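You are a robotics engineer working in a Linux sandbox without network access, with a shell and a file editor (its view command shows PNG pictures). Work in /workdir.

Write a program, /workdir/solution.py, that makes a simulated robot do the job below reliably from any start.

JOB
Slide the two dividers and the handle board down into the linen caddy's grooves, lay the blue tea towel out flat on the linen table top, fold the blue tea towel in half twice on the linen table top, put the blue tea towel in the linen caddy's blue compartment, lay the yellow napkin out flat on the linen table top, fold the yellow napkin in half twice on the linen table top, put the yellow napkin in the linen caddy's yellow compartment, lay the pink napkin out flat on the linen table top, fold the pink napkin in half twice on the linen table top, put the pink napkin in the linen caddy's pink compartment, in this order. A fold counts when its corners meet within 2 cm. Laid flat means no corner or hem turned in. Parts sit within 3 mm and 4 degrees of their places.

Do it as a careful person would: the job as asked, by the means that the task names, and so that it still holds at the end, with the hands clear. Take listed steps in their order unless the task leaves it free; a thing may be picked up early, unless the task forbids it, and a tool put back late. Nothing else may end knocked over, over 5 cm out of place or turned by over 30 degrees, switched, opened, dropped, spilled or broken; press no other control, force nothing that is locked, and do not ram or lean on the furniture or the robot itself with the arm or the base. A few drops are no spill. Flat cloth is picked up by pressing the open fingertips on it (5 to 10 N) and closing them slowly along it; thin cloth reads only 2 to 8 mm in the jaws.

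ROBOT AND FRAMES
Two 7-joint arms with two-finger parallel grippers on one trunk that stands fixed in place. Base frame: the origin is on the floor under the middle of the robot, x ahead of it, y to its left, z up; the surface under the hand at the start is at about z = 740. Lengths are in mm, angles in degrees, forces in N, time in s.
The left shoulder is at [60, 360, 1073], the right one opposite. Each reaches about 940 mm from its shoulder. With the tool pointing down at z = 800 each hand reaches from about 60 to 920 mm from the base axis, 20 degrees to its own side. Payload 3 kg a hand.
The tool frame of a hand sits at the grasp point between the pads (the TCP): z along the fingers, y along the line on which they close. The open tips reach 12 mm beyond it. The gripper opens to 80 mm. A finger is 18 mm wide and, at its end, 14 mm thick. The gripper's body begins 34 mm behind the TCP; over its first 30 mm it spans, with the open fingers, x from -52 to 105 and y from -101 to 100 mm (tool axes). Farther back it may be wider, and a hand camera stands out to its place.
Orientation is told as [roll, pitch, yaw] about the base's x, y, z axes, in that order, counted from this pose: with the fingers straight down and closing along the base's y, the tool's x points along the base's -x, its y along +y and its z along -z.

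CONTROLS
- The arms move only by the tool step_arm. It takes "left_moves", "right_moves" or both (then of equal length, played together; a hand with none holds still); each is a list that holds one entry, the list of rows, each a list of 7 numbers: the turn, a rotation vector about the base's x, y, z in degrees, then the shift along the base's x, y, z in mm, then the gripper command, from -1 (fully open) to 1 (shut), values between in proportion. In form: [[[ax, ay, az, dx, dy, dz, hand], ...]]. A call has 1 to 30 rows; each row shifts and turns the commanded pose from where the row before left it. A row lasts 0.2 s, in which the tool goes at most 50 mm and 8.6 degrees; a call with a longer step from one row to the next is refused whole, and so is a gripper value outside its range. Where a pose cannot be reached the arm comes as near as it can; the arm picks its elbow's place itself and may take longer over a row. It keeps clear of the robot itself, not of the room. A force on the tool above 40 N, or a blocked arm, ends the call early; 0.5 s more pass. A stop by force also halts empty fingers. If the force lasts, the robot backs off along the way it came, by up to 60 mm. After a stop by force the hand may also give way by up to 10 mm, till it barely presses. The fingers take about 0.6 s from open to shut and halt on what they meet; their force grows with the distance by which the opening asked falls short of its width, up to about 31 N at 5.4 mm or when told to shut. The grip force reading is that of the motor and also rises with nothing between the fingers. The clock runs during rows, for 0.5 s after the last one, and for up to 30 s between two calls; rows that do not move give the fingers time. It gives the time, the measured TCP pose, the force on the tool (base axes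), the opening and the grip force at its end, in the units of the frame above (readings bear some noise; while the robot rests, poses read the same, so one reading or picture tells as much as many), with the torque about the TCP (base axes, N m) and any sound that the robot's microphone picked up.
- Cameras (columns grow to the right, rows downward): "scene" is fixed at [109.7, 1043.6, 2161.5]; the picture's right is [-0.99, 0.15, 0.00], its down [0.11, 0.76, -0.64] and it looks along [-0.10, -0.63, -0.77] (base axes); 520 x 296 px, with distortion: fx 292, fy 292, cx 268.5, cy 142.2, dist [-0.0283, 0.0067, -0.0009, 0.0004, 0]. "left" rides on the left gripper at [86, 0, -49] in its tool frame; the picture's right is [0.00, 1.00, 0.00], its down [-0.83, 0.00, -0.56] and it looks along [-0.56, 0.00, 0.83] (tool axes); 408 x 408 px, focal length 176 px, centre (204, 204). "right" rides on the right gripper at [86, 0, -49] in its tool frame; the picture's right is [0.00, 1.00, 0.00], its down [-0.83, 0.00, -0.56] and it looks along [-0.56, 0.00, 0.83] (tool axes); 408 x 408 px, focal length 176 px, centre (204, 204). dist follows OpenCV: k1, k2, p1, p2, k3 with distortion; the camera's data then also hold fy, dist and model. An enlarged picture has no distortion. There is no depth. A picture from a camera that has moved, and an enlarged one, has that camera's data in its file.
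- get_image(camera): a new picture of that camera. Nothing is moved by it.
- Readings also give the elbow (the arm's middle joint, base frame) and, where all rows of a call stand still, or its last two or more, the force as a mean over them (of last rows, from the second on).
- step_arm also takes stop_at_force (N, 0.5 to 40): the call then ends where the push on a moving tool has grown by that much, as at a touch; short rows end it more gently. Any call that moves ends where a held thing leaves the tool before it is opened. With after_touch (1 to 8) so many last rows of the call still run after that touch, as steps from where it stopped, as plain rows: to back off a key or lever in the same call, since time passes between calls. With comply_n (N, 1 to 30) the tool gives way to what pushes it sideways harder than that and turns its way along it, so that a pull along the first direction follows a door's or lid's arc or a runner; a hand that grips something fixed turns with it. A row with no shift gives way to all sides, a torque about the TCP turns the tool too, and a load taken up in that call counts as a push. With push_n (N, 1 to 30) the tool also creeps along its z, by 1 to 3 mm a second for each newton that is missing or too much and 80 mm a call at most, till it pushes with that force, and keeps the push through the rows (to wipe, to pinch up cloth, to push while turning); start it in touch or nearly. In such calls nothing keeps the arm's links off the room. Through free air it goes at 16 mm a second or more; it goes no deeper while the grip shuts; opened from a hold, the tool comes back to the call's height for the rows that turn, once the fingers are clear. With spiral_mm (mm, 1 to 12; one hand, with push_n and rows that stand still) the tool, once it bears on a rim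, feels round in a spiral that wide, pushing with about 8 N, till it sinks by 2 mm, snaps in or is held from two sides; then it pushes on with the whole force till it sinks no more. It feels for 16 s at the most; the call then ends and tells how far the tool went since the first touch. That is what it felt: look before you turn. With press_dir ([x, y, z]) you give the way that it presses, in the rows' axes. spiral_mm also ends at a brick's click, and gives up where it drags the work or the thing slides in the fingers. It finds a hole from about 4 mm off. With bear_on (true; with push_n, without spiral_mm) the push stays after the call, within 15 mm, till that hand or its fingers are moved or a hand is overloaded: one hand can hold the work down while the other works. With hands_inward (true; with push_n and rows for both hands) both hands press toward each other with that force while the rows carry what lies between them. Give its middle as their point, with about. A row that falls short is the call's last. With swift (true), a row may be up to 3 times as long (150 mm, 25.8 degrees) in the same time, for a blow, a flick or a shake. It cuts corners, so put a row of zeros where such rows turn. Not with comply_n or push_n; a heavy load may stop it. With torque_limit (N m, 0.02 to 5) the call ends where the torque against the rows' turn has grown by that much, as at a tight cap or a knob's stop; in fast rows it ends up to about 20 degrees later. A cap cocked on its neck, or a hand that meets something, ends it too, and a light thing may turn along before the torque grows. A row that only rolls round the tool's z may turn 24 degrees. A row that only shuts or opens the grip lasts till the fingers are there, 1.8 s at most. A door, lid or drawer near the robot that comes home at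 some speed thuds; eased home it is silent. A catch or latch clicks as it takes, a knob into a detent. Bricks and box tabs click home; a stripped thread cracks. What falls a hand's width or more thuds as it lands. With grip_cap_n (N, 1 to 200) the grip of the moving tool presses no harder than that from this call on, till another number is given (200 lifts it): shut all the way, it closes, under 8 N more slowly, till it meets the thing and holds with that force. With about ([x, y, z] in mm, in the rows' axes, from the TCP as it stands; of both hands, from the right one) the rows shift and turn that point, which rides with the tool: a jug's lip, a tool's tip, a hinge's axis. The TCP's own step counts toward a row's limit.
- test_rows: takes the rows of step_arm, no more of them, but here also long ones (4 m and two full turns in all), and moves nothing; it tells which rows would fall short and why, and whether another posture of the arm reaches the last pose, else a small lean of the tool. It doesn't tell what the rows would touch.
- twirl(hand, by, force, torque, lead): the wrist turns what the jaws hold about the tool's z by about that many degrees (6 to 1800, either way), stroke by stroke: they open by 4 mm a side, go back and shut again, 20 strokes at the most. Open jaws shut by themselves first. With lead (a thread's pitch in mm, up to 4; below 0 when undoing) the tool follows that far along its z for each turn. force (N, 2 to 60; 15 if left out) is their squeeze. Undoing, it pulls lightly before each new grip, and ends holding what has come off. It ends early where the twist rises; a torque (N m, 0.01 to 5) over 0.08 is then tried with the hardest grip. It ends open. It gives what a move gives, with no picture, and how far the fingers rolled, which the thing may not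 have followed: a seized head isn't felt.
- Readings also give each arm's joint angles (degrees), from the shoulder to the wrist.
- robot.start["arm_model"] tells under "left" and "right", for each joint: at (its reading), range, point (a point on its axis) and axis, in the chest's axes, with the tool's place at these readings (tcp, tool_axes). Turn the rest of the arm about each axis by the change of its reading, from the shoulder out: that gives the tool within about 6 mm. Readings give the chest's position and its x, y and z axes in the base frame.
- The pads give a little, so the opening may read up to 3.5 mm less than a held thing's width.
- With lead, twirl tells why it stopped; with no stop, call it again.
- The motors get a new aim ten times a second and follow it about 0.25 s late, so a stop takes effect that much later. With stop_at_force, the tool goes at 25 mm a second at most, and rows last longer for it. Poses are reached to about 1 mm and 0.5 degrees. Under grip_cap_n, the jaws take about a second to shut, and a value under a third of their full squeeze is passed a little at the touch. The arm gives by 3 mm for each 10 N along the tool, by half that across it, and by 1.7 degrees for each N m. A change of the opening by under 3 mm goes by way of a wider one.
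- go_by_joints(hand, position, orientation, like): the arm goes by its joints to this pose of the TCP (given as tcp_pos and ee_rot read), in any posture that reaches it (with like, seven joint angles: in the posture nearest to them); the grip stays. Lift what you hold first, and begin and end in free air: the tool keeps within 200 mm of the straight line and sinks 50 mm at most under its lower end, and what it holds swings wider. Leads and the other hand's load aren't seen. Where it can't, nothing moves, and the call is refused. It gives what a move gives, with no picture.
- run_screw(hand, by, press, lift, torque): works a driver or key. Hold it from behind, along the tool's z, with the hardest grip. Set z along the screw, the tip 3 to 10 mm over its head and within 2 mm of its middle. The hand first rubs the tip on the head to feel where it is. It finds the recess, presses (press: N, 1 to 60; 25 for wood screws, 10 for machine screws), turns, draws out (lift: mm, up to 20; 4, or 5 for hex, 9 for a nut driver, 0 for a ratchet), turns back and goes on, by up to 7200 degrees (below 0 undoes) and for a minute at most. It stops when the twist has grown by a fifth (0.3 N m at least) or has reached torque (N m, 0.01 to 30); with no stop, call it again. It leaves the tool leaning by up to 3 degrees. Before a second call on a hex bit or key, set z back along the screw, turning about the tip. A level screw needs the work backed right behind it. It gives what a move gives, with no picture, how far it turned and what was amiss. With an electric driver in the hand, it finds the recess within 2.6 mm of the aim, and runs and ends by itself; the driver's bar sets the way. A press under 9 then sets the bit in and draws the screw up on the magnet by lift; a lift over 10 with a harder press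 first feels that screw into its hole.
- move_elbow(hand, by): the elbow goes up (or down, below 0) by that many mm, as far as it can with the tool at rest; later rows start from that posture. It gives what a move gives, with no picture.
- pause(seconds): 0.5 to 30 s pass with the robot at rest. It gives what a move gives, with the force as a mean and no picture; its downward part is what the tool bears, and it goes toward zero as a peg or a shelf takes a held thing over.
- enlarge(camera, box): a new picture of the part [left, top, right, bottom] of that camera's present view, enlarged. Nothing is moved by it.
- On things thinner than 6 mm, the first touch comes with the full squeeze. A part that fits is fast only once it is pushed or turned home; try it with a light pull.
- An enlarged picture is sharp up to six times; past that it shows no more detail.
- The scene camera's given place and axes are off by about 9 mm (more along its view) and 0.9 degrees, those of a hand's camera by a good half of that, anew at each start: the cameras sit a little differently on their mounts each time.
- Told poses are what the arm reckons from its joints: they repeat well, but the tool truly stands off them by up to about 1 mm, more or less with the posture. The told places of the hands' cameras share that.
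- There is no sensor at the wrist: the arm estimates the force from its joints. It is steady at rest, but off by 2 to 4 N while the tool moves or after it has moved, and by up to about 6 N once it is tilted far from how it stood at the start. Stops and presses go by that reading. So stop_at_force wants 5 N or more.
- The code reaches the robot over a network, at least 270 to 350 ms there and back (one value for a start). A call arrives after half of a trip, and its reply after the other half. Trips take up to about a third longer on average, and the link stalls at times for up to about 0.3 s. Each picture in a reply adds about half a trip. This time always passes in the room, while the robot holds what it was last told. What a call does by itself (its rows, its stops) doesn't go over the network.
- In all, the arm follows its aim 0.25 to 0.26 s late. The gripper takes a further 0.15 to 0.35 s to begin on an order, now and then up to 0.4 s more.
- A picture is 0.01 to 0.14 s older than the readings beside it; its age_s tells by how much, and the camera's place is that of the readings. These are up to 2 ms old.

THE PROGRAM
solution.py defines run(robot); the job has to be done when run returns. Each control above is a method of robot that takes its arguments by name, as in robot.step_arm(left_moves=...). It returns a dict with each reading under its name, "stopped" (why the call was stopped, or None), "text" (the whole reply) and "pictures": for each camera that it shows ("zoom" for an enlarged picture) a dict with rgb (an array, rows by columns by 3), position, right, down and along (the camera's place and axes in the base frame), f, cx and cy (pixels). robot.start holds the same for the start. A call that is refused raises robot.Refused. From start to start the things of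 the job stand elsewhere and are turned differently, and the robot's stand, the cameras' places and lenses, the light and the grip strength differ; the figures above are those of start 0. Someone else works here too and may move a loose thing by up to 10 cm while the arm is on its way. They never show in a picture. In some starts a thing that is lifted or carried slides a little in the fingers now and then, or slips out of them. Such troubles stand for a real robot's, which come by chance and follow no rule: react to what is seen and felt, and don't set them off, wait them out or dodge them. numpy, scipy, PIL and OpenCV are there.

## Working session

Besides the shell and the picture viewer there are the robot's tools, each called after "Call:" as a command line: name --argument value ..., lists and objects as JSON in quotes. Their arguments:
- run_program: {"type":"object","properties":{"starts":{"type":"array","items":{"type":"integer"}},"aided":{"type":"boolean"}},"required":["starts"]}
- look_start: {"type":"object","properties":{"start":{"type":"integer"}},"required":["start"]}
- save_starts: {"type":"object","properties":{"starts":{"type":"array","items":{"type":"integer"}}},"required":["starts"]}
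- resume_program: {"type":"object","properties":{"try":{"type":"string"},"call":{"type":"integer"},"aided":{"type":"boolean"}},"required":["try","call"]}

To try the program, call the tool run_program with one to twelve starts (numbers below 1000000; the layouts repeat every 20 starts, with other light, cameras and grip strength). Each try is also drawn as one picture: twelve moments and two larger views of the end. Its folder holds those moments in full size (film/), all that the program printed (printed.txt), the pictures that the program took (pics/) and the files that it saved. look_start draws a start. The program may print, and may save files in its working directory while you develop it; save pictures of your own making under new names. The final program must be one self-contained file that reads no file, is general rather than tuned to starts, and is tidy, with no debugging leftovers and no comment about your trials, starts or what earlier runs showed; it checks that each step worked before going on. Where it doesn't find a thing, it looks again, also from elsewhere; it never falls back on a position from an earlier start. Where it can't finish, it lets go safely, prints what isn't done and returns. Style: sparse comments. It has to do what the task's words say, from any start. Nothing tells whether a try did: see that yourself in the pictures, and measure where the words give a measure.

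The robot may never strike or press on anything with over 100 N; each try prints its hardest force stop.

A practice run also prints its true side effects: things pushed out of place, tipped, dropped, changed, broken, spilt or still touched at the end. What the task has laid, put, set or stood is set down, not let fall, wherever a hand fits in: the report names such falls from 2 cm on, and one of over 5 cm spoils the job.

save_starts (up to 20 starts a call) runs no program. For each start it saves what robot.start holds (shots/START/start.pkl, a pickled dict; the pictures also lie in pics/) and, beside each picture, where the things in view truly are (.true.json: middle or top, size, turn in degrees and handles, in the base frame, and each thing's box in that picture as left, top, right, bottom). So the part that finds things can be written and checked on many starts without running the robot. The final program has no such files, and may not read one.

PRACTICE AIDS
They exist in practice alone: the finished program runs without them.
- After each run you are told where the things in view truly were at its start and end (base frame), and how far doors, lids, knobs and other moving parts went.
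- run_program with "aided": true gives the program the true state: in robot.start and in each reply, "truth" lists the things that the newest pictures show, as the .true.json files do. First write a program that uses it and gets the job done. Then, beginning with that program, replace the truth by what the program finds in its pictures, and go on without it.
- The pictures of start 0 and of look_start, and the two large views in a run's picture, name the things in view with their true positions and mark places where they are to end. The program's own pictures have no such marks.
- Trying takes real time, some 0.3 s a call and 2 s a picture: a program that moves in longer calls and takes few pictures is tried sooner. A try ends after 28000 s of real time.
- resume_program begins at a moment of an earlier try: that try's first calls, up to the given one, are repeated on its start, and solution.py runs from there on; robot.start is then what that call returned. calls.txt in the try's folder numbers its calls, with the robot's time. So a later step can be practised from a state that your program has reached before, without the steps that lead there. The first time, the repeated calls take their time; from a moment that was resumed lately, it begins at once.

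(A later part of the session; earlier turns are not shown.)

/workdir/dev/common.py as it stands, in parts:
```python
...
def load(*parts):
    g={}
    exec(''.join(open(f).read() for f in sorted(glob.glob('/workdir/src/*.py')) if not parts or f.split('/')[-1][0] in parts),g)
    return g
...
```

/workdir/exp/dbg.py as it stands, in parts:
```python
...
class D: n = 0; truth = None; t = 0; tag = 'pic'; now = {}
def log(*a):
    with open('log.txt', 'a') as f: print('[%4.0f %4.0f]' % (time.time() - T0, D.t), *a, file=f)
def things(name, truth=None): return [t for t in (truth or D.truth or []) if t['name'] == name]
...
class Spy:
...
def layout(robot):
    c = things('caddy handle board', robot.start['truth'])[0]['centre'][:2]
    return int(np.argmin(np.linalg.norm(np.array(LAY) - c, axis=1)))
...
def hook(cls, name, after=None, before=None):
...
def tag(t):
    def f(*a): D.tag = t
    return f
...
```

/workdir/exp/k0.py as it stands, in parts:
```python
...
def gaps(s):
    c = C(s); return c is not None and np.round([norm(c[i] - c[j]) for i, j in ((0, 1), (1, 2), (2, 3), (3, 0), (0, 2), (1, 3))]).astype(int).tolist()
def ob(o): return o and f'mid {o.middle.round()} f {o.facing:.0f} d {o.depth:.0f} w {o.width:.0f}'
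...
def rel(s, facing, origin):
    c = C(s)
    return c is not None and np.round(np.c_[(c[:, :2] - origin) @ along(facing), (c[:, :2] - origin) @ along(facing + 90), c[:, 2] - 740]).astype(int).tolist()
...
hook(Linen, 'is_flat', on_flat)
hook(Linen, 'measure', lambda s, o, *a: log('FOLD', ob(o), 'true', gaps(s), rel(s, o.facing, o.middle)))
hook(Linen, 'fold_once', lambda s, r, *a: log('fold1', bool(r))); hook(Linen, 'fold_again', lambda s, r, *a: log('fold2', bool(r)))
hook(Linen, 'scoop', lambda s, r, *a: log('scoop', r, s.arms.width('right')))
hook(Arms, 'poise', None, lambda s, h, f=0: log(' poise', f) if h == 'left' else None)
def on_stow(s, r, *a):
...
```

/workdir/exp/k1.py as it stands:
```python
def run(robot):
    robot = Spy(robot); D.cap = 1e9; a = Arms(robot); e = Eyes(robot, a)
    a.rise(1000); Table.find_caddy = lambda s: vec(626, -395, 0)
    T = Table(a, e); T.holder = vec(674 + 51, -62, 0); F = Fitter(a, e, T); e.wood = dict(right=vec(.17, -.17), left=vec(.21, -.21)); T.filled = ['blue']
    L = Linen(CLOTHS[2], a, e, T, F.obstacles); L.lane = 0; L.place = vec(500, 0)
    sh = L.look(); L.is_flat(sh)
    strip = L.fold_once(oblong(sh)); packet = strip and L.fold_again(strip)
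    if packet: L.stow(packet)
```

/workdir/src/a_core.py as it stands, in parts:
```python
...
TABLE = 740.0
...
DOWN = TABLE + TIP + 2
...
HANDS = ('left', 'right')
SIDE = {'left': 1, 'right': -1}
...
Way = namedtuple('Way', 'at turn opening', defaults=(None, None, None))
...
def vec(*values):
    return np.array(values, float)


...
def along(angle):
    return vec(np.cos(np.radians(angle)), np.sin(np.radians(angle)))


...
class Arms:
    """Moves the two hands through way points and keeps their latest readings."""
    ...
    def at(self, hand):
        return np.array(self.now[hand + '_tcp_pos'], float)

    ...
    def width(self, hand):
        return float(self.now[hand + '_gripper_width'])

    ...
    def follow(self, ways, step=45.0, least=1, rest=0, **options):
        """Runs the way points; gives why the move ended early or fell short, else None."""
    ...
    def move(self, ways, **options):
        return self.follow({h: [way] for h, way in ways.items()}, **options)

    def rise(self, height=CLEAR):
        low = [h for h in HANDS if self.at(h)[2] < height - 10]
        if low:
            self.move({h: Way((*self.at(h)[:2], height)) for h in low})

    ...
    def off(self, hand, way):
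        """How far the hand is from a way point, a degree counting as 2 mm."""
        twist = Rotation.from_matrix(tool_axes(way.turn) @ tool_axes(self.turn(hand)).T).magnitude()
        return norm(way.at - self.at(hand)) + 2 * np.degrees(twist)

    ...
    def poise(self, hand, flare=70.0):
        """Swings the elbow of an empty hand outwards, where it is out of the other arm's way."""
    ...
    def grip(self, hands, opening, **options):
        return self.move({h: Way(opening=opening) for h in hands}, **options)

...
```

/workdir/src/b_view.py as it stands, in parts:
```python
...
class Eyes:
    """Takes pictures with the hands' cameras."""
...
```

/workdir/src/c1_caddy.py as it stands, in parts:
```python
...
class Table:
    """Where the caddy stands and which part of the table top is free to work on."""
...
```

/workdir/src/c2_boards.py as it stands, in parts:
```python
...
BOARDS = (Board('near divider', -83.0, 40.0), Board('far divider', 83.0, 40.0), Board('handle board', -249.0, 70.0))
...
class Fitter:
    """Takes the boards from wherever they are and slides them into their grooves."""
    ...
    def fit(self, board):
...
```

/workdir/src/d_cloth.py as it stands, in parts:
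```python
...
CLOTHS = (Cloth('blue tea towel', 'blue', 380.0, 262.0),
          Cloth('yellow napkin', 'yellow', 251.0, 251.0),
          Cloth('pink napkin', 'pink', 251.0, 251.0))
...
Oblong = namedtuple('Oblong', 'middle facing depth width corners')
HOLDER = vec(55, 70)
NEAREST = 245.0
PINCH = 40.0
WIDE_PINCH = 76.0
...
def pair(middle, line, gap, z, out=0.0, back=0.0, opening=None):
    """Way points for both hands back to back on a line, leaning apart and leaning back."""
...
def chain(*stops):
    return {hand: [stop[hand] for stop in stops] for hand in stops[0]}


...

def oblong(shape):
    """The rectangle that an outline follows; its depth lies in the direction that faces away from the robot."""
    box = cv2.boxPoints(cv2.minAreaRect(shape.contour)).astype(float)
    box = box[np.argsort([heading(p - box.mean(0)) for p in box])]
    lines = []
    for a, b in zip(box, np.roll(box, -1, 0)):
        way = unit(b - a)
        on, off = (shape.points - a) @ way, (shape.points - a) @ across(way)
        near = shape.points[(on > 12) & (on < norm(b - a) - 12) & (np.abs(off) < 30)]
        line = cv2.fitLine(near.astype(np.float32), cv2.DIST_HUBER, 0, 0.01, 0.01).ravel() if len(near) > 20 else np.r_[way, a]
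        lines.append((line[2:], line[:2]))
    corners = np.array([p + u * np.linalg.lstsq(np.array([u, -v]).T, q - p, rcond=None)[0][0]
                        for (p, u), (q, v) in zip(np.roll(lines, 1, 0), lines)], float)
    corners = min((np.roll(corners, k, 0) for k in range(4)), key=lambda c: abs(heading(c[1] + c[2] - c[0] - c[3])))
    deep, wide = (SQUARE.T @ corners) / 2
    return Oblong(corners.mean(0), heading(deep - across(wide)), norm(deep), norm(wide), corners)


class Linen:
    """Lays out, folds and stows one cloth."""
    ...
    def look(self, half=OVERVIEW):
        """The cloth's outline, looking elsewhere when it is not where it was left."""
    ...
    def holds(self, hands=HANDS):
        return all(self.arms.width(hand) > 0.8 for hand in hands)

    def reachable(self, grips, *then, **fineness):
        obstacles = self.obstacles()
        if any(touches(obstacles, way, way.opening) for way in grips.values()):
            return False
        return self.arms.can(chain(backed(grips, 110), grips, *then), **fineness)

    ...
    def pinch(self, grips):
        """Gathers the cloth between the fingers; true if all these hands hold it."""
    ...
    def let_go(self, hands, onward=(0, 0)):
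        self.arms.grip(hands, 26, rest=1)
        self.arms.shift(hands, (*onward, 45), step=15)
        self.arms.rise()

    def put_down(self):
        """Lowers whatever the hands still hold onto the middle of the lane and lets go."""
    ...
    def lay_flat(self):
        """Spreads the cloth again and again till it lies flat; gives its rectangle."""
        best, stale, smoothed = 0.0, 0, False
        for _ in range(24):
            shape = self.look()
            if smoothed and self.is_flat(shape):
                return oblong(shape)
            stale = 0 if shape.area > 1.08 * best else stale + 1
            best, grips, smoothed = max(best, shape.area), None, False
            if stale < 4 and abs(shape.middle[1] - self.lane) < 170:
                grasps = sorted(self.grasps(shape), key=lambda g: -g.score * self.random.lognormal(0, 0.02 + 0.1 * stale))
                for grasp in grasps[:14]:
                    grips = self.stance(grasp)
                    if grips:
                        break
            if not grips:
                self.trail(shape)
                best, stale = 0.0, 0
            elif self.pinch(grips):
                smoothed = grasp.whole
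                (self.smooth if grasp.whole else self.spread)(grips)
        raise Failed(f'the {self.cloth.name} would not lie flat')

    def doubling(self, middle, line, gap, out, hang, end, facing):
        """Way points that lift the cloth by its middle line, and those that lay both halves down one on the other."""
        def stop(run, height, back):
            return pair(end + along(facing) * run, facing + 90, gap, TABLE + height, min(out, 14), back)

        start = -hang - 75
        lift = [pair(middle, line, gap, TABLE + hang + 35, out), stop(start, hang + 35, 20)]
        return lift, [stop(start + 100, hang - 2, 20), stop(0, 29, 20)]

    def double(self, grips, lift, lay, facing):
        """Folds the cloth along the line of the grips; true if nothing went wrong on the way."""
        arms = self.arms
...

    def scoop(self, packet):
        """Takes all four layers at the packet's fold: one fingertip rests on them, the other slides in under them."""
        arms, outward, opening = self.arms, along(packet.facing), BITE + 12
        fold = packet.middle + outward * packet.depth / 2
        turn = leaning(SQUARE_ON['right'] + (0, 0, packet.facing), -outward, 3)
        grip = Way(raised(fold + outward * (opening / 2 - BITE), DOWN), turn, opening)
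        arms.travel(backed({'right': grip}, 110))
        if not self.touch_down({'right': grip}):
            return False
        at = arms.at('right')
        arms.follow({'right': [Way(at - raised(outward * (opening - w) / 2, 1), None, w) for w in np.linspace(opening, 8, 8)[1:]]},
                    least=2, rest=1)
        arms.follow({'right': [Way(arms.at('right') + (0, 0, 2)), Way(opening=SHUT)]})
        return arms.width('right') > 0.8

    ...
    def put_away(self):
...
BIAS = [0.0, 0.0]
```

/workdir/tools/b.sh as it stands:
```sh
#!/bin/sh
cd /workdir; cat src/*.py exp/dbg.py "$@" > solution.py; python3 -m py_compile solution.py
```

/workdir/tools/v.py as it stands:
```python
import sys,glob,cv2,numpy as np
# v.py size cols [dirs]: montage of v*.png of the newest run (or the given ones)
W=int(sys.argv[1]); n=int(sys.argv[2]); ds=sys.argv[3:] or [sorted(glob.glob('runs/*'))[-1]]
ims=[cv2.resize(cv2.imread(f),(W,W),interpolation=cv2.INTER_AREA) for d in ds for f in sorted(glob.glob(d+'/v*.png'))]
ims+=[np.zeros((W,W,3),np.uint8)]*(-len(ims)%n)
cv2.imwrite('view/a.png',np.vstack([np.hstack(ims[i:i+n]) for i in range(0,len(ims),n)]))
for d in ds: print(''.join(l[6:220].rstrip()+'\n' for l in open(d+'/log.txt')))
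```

Call:
resume_program --try "008_start28" --call 51 --aided true

```text
start 28: the program ran to its end; ended at 162 s after 16 calls; force stops 0; side effects: none; picture: runs/037_start28/film.png
truly, at the start (base frame, mm): caddy handle board middle [787.0, -100.0, 780.0], turned -89.0 degrees; white divider middle [711.0, -101.0, 765.0], turned -89.0 degrees; white divider middle [749.0, -100.0, 765.0], turned -89.0 degrees; blue tea towel middle [550.0, 7.0, 756.0], its own corners [[515.0, 61.0, 741.0], [432.0, -31.0, 741.0], [628.0, -35.0, 741.0], [572.0, 133.0, 741.0]], 41% lying open; linen table top top [674.0, -11.0, 740.0], turned -90.0 degrees; linen caddy's blue compartment top [626.0, -395.0, 748.0], turned -90.0 degrees; yellow napkin middle [453.0, 332.0, 758.0], its own corners [[382.0, 415.0, 743.0], [359.0, 297.0, 741.0], [455.0, 259.0, 744.0], [570.0, 369.0, 745.0]], 34% lying open; linen caddy's yellow compartment top [460.0, -395.0, 748.0], turned -90.0 degrees; pink napkin middle [717.0, 392.0, 757.0], its own corners [[744.0, 501.0, 749.0], [724.0, 430.0, 741.0], [716.0, 244.0, 741.0], [649.0, 431.0, 741.0]], 36% lying open; linen caddy's pink compartment top [792.0, -395.0, 748.0], turned -90.0 degrees
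truly, at the end (base frame, mm): caddy handle board middle [807.0, -100.0, 780.0], turned -89.0 degrees; white divider middle [726.0, -101.0, 765.0], turned -89.0 degrees; white divider middle [764.0, -100.0, 765.0], turned -89.0 degrees; blue tea towel middle [621.0, -403.0, 783.0], its own corners [[569.0, -427.0, 751.0], [556.0, -412.0, 749.0], [598.0, -419.0, 749.0], [670.0, -391.0, 749.0]], 15% lying open; linen table top top [674.0, -11.0, 740.0], turned -90.0 degrees; linen caddy's blue compartment top [626.0, -395.0, 748.0], turned -90.0 degrees; yellow napkin middle [453.0, 332.0, 758.0], its own corners [[382.0, 415.0, 743.0], [359.0, 297.0, 741.0], [455.0, 259.0, 744.0], [570.0, 369.0, 745.0]], 34% lying open; linen caddy's yellow compartment top [460.0, -395.0, 748.0], turned -90.0 degrees; pink napkin middle [545.0, -34.0, 742.0], its own corners [[656.0, 92.0, 741.0], [425.0, 90.0, 741.0], [417.0, -163.0, 744.0], [670.0, -152.0, 754.0]], 95% lying open; linen caddy's pink compartment top [792.0, -395.0, 748.0], turned -90.0 degrees; slotted holder middle [764.0, -100.0, 748.0], turned -89.0 degrees; linen caddy middle [626.0, -395.0, 779.0], turned -90.0 degrees; caddy leaflet middle [923.0, 51.0, 873.0], turned -90.0 degrees
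```

```bash
cd /workdir && python3 tools/v.py 300 4
```

```text
 152] look 6 pink area 1.00 open 0.95
 152] FLAT mid [545. -34.] f 1 d 250 w 252 [258. 250. 241. 254.] [-1. -2. -8. -5.] true [231, 253, 253, 245, 350, 345] [[113, 123, 1], [-118, 126, 1], [-131, -126, 4], [122, -121, 14]]
 157] REACH left  (row 11: the arm would meet the other arm; short by 22.0 mm and 0.0 degrees) [537.5, 77.9, 873.8]
 158] REACH left  (row 1: the arm would meet the other arm; short by 15.0 mm and 0.0 degrees) [539.1, 70.0, 869.4]
 158]  NO TOUCH [(array([539.1,  70. , 869.4]), array([543.3,  62.3, 754. ]), np.float64(0.7)), (array([ 548.1, -123.7,  864.3]), array([ 547.7, -129.5,  754. ]), np.float64(-0.7))]
 162]  pinch False [('l', 39.7, [0.0, 3.0, -89.0]), ('r', 40.0, [0.0, 3.0, 91.0])]
 162] fold1 False
```

```bash
cd /workdir && cat runs/037_start28/calls.txt | tail -20 | cut -c1-200; ls runs/037_start28/film; cat > /tmp/a.py <<'EOF'
import pickle,glob,sys
for f in sorted(glob.glob('/workdir/runs/037_start28/p*.pkl')):
    s=pickle.load(open(f,'rb'))['state']
    print(f[-14:], [ (s[h+'_joint angles'], s[h+'_elbow']) for h in ('left','right')])
EOF
python3 /tmp/a.py
```

```text
48 118.2 s enlarge
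49 122.0 s step_arm
50 125.5 s step_arm
51 125.9 s enlarge
52 129.5 s step_arm
53 129.9 s get_image
54 134.4 s step_arm
55 134.8 s get_image
56 137.9 s step_arm
57 138.3 s get_image
58 142.0 s step_arm
59 142.4 s get_image
60 145.2 s step_arm
61 145.7 s get_image
62 151.6 s step_arm
63 151.9 s enlarge
64 156.6 s step_arm
65 157.7 s step_arm
66 158.9 s step_arm
67 161.7 s step_arm
00_125s.png
01_125s.png
02_134s.png
03_134s.png
04_142s.png
05_142s.png
06_152s.png
07_152s.png
08_162s.png
09_162s.png
10_162s.png
11_162s.png
8/p001_pic.pkl [([3.0, -34.0, 1.3, 149.8, 1.2, 64.3, -86.5], [-48.0, 364.1, 1381.1]), ([-59.2, -5.2, 60.4, 133.7, 5.2, 66.6, -2.0], [128.1, -334.0, 1391.0])]
8/p002_pic.pkl [([2.9, -33.8, 1.4, 149.6, 1.0, 64.4, -86.2], [-47.1, 363.0, 1380.9]), ([-63.5, 8.4, 62.4, 138.0, -32.9, 42.7, -66.3], [163.0, -402.9, 1379.9])]
8/p003_pic.pkl [([2.9, -33.8, 1.4, 149.6, 1.0, 64.4, -86.2], [-47.1, 363.0, 1380.9]), ([-54.1, -8.2, 51.9, 142.9, 6.3, 32.3, -167.0], [115.9, -327.0, 1392.9])]
8/p004_pic.pkl [([34.7, 35.0, 31.5, 79.6, -18.5, 71.1, 12.7], [232.1, 189.0, 1292.0]), ([-76.4, -16.6, 34.2, 132.2, 10.9, 62.3, -138.5], [99.1, -324.9, 1395.0])]
8/p005_pic.pkl [([21.0, 36.8, 41.4, 77.8, -24.1, 74.1, -52.3], [262.9, 224.0, 1288.9]), ([-76.3, -16.6, 34.2, 132.3, 10.8, 62.2, -138.5], [99.1, -324.9, 1395.0])]
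/p006_look.pkl [([-25.4, -30.7, 7.4, 147.4, 4.4, 63.2, -111.0], [-17.8, 310.9, 1386.0]), ([-77.7, -47.9, 92.7, 83.6, 36.5, 96.5, -71.6], [90.1, -110.9, 1282.0])]
```

```bash
cd /workdir && python3 - <<'EOF'
p='src/d_cloth.py'; s=open(p).read()
old=s[s.index('    def doubling('):s.index('    def scoop(')]
new='''    def doubling(self, fold, out):
        """The grips on a fold's line, way points that lift the cloth by them, and those that lay it down doubled."""
        def stop(run, height):
            return pair(fold.end + along(fold.facing) * run, fold.facing + 90, fold.gap, TABLE + height, min(out, 14), 20)

        start = -fold.hang - 75
        lift = [pair(fold.middle, fold.line, fold.gap, TABLE + fold.hang + 35, out), stop(start, fold.hang + 35)]
        grips = pair(fold.middle, fold.line, fold.gap, DOWN, out, 0, fold.opening)
        return grips, lift, [stop(start + 100, fold.hang - 2), stop(0, 29)]

    def line_up(self, fold):
        """Brings the arms into postures in which they can make this fold; gives its way points, or None."""
        line, leans = max(fold.line, 30), (16, 19, 13, 22, 10) if fold.gap < 120 else (-3, 4, 10)
        self.arms.rise()
        for flare in (30, 120, 70):
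            self.arms.follow(chain(pair(fold.middle, (line + 90) / 2, 400, TABLE + 280, 5, 0, fold.opening),
                                   pair(fold.middle, line, max(fold.gap, 280), TABLE + 240, 15)))
            for hand in HANDS:
                self.arms.poise(hand, flare)
            for out in leans:
                grips, lift, lay = self.doubling(fold, out)
                if self.reachable(grips, *lift, *lay, step=45, swing=8):
                    return grips, lift, lay
        return None

    def double(self, fold, depth, width):
        """Makes this fold; gives the rectangle that the cloth then covers, or None."""
        arms, onward, ways = self.arms, along(fold.facing), self.line_up(fold)
        if ways is None or not self.pinch(ways[0]):
            return None
        _, lift, lay = ways
        arms.follow(chain(*lift), step=25, rest=2)
        if not self.holds() or any(arms.off(hand, lift[-1][hand]) > 15 for hand in HANDS):
            return self.put_down()
        arms.follow(chain(*lay), step=15)
        self.let_go(HANDS, onward * 25)
        if fold.gap < 200:
            arms.move({hand: Way(arms.at(hand) + (0, SIDE[hand] * 90, 40)) for hand in HANDS})
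        self.place, self.tail = fold.end - onward * (depth / 2 - 15), -onward
        return oblong(self.look(vec(depth / 2 + 70, width / 2 + 45)))

    def fold_once(self, flat):
        """Folds the flat cloth into a strip across the lane; gives the strip, or None."""
        cloth, front = self.cloth, self.table.front
        x = np.clip(470 + max(0, -50 - self.lane) / 2, front + 150, front + 185) + cloth.short / 4 - 5
        fold = Fold(flat.middle + along(flat.facing) * BIAS[0], flat.facing + 90, flat.width - 60, PINCH,
                    (cloth.short - PINCH) / 2 + 12, vec(x, self.lane + 8), 8.0)
        strip = self.double(fold, cloth.short / 2, cloth.long)
        return strip if strip and abs(strip.depth - cloth.short / 2) < 16 and abs(strip.width - cloth.long) < 16 else None

    def fold_again(self, strip):
        """Folds the strip into a packet whose fold faces away from the robot; gives the packet, or None."""
        cloth, hang = self.cloth, (self.cloth.long - WIDE_PINCH) / 2 + 12
        end = vec(max(NEAREST + 10, self.table.front + 5) + hang + 75, np.clip(0, self.lane - 60, self.lane + 60))
        fold = Fold(strip.middle + along(strip.facing + 90) * BIAS[1], strip.facing, 84.0, WIDE_PINCH, hang, end, 0.0)
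        packet = self.double(fold, cloth.long / 2, cloth.short / 2)
        return packet if packet and abs(packet.depth - cloth.long / 2) < 22 and abs(packet.width - cloth.short / 2) < 22 else None

'''
s=s.replace(old,new)
s=s.replace("HOLDER = vec","Fold = namedtuple('Fold', 'middle line gap opening hang end facing')\nHOLDER = vec",1)
s=s.replace('''            best, grips, smoothed = max(best, shape.area), None, False
''','''            best, grips, smoothed = max(best, shape.area), None, False
            for hand in HANDS:
                self.arms.poise(hand, 30)
''')
open(p,'w').write(s)
p='exp/k0.py'; s=open(p).read()
s=s.replace("hook(Linen, 'measure', lambda s, o, *a: log('FOLD', ob(o), 'true', gaps(s), rel(s, o.facing, o.middle)))","hook(Linen, 'double', lambda s, o, *a: o and log('FOLD', ob(o), 'true', gaps(s), rel(s, o.facing, o.middle)))")
s=s.replace("hook(Arms, 'poise', None, lambda s, h, f=0: log(' poise', f) if h == 'left' else None)","hook(Arms, 'poise', None, lambda s, h, f=0: log(' poise', f) if h == 'left' and f != 30 else None)")
open(p,'w').write(s)
EOF
tools/b.sh exp/k0.py exp/k1.py
```

```text
(no output)
```

Call:
resume_program --try "008_start28" --call 51 --aided true

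```text
start 28: the program ran to its end; ended at 279 s after 65 calls; force stops 0; side effects: none; picture: runs/038_start28/film.png
truly, at the start (base frame, mm): caddy handle board middle [787.0, -100.0, 780.0], turned -89.0 degrees; white divider middle [711.0, -101.0, 765.0], turned -89.0 degrees; white divider middle [749.0, -100.0, 765.0], turned -89.0 degrees; blue tea towel middle [550.0, 7.0, 756.0], its own corners [[515.0, 61.0, 741.0], [432.0, -31.0, 741.0], [628.0, -35.0, 741.0], [572.0, 133.0, 741.0]], 41% lying open; linen table top top [674.0, -11.0, 740.0], turned -90.0 degrees; linen caddy's blue compartment top [626.0, -395.0, 748.0], turned -90.0 degrees; yellow napkin middle [453.0, 332.0, 758.0], its own corners [[382.0, 415.0, 743.0], [359.0, 297.0, 741.0], [455.0, 259.0, 744.0], [570.0, 369.0, 745.0]], 34% lying open; linen caddy's yellow compartment top [460.0, -395.0, 748.0], turned -90.0 degrees; pink napkin middle [717.0, 392.0, 757.0], its own corners [[744.0, 501.0, 749.0], [724.0, 430.0, 741.0], [716.0, 244.0, 741.0], [649.0, 431.0, 741.0]], 36% lying open; linen caddy's pink compartment top [792.0, -395.0, 748.0], turned -90.0 degrees
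truly, at the end (base frame, mm): caddy handle board middle [807.0, -100.0, 780.0], turned -89.0 degrees; white divider middle [726.0, -101.0, 765.0], turned -89.0 degrees; white divider middle [764.0, -100.0, 765.0], turned -89.0 degrees; blue tea towel middle [621.0, -403.0, 783.0], its own corners [[569.0, -427.0, 751.0], [556.0, -412.0, 749.0], [598.0, -419.0, 749.0], [670.0, -391.0, 749.0]], 15% lying open; linen table top top [674.0, -11.0, 740.0], turned -90.0 degrees; linen caddy's blue compartment top [626.0, -395.0, 748.0], turned -90.0 degrees; yellow napkin middle [453.0, 332.0, 758.0], its own corners [[382.0, 415.0, 743.0], [359.0, 297.0, 741.0], [455.0, 259.0, 744.0], [570.0, 369.0, 745.0]], 34% lying open; linen caddy's yellow compartment top [460.0, -395.0, 748.0], turned -90.0 degrees; pink napkin middle [787.0, -394.0, 754.0], its own corners [[722.0, -338.0, 749.0], [725.0, -338.0, 751.0], [723.0, -341.0, 749.0], [731.0, -343.0, 750.0]], 26% lying open; linen caddy's pink compartment top [792.0, -395.0, 748.0], turned -90.0 degrees; linen caddy middle [626.0, -395.0, 779.0], turned -90.0 degrees; slotted holder middle [764.0, -100.0, 748.0], turned -89.0 degrees
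```

```bash
cd /workdir && python3 tools/v.py 300 4
```

```text
 153] look 6 pink area 1.00 open 0.95
 153] FLAT mid [547. -34.] f 1 d 250 w 252 [258. 250. 241. 254.] [-1. -3. -8. -5.] true [231, 253, 253, 245, 350, 345] [[112, 123, 1], [-119, 126, 1], [-133, -126, 4], [120, -121, 14]]
 179]  pinch True [('l', 2.1, [0.0, 3.0, -89.0]), ('r', 2.1, [0.0, 3.0, 91.0])]
 197] look 7 pink area 0.53 open 0.5
 197] FOLD mid [485.   1.] f 9 d 129 w 259 true [11, 250, 12, 249, 255, 244] [[-51, 126, 1], [-61, 122, 1], [-69, -128, 2], [-58, -123, 2]]
 197] fold1 True
 217]  pinch True [('l', 3.0, [0.0, -16.0, -171.0]), ('r', 3.0, [-0.0, -16.0, 9.0])]
 236] look 8 pink area 0.28 open 0.26
 236] FOLD mid [474.   3.] f -2 d 131 w 133 true [4, 44, 36, 18, 44, 22] [[-66, -58, 1], [-66, -62, 1], [-22, -60, 1], [-55, -44, 1]]
 236] fold2 True
 258] scoop True 3.2
 279] STOW True [4, 4, 8, 10, 3, 8] [[-72, 53, 9], [-69, 53, 11], [-71, 50, 9], [-63, 48, 10]] caddy [ 628.  -393.1    0.6]
```

View /workdir/view/a.png

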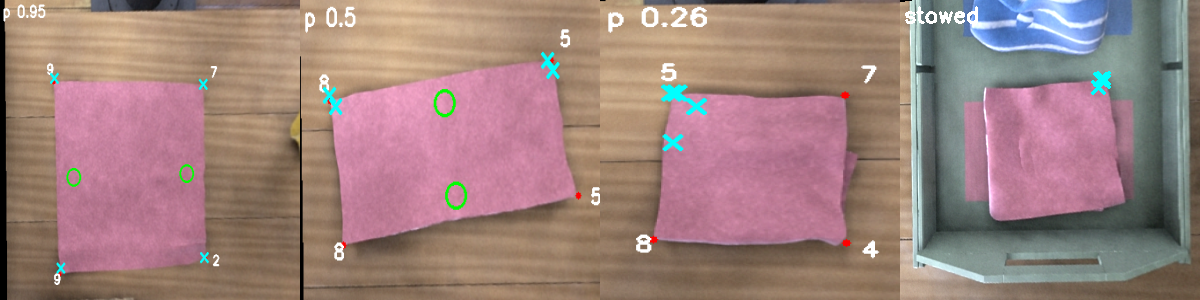

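```bash
cd /workdir && python3 - <<'EOF'
p='src/d_cloth.py'; s=open(p).read()
old=s[s.index('        def stop(run, height):'):s.index('    def line_up(')]
new='''        def stop(run, height, back):
            return pair(fold.end + along(fold.facing) * run, fold.facing + 90, fold.gap, TABLE + height, min(out, 14), back)

        start = -skim_length(fold.hang)
        lift = [pair(fold.middle, fold.line, fold.gap, TABLE + fold.hang + 35, out), stop(start, fold.hang + 25, 20)]
        grips = pair(fold.middle, fold.line, fold.gap, DOWN, out, 0, fold.opening)
        return grips, lift, [stop(start + 25, fold.hang + 4, 20), stop(start + 130, fold.hang - 20, 20), stop(0, 29, 17)]

'''
s=s.replace(old,new)
s=s.replace('''def oblong(shape):''','''def skim_length(hang):
    """How far the hands go while they lay hanging cloth down: its hem must trail before it takes weight."""
    return 130 + (hang - 49) / 0.8


def oblong(shape):''')
s=s.replace("end = vec(max(NEAREST + 10, self.table.front + 5) + hang + 75,","end = vec(max(NEAREST + 5, self.table.front - 25) + skim_length(hang),")
open(p,'w').write(s)
EOF
cat > src/e_run.py <<'EOF'


def run(robot):
    arms = Arms(robot)
    eyes = Eyes(robot, arms)
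    to_do = [f'fit the {board.name}' for board in BOARDS] + [f'lay out, fold and stow the {cloth.name}' for cloth in CLOTHS]
    try:
        table = Table(arms, eyes)
        fitter = Fitter(arms, eyes, table)
        for board in BOARDS:
            fitter.fit(board)
            del to_do[0]
        for cloth in CLOTHS:
            Linen(cloth, arms, eyes, table, fitter.obstacles).put_away()
            del to_do[0]
    except (Failed, robot.Refused) as reason:
        print(f'Stopped: {reason}. Not done: {"; ".join(to_do)}.')
    arms.grip(HANDS, 50)
    arms.rise(TABLE + 250)
EOF
cat > exp/k2.py <<'EOF'
def tb(board): return things('white divider' if board.height == 40 else 'caddy handle board')
hook(Fitter, 'find', None, tag('find')); hook(Fitter, 'rescue', None, lambda s, b, p, k: log('rescue', b.name, p.round()))
hook(Fitter, 'slide_in', lambda s, r, *a: None if r else log('NOT IN', [s.arms.width(h) for h in HANDS]))
hook(Fitter, 'fit', lambda s, r, b: log('seated', b.name, 'holder', s.table.holder.round(), [t['centre'] for t in things('slotted holder')]))
_run = run
def run(robot):
    robot = Spy(robot); D.cap = 1700; log('layout', layout(robot) if D.truth else '?')
    try: _run(robot)
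    except Exception:
        import traceback; log(traceback.format_exc()[-700:]); raise
    log('END')
EOF
tools/b.sh exp/k0.py exp/k2.py
```

```text
(no output)
```

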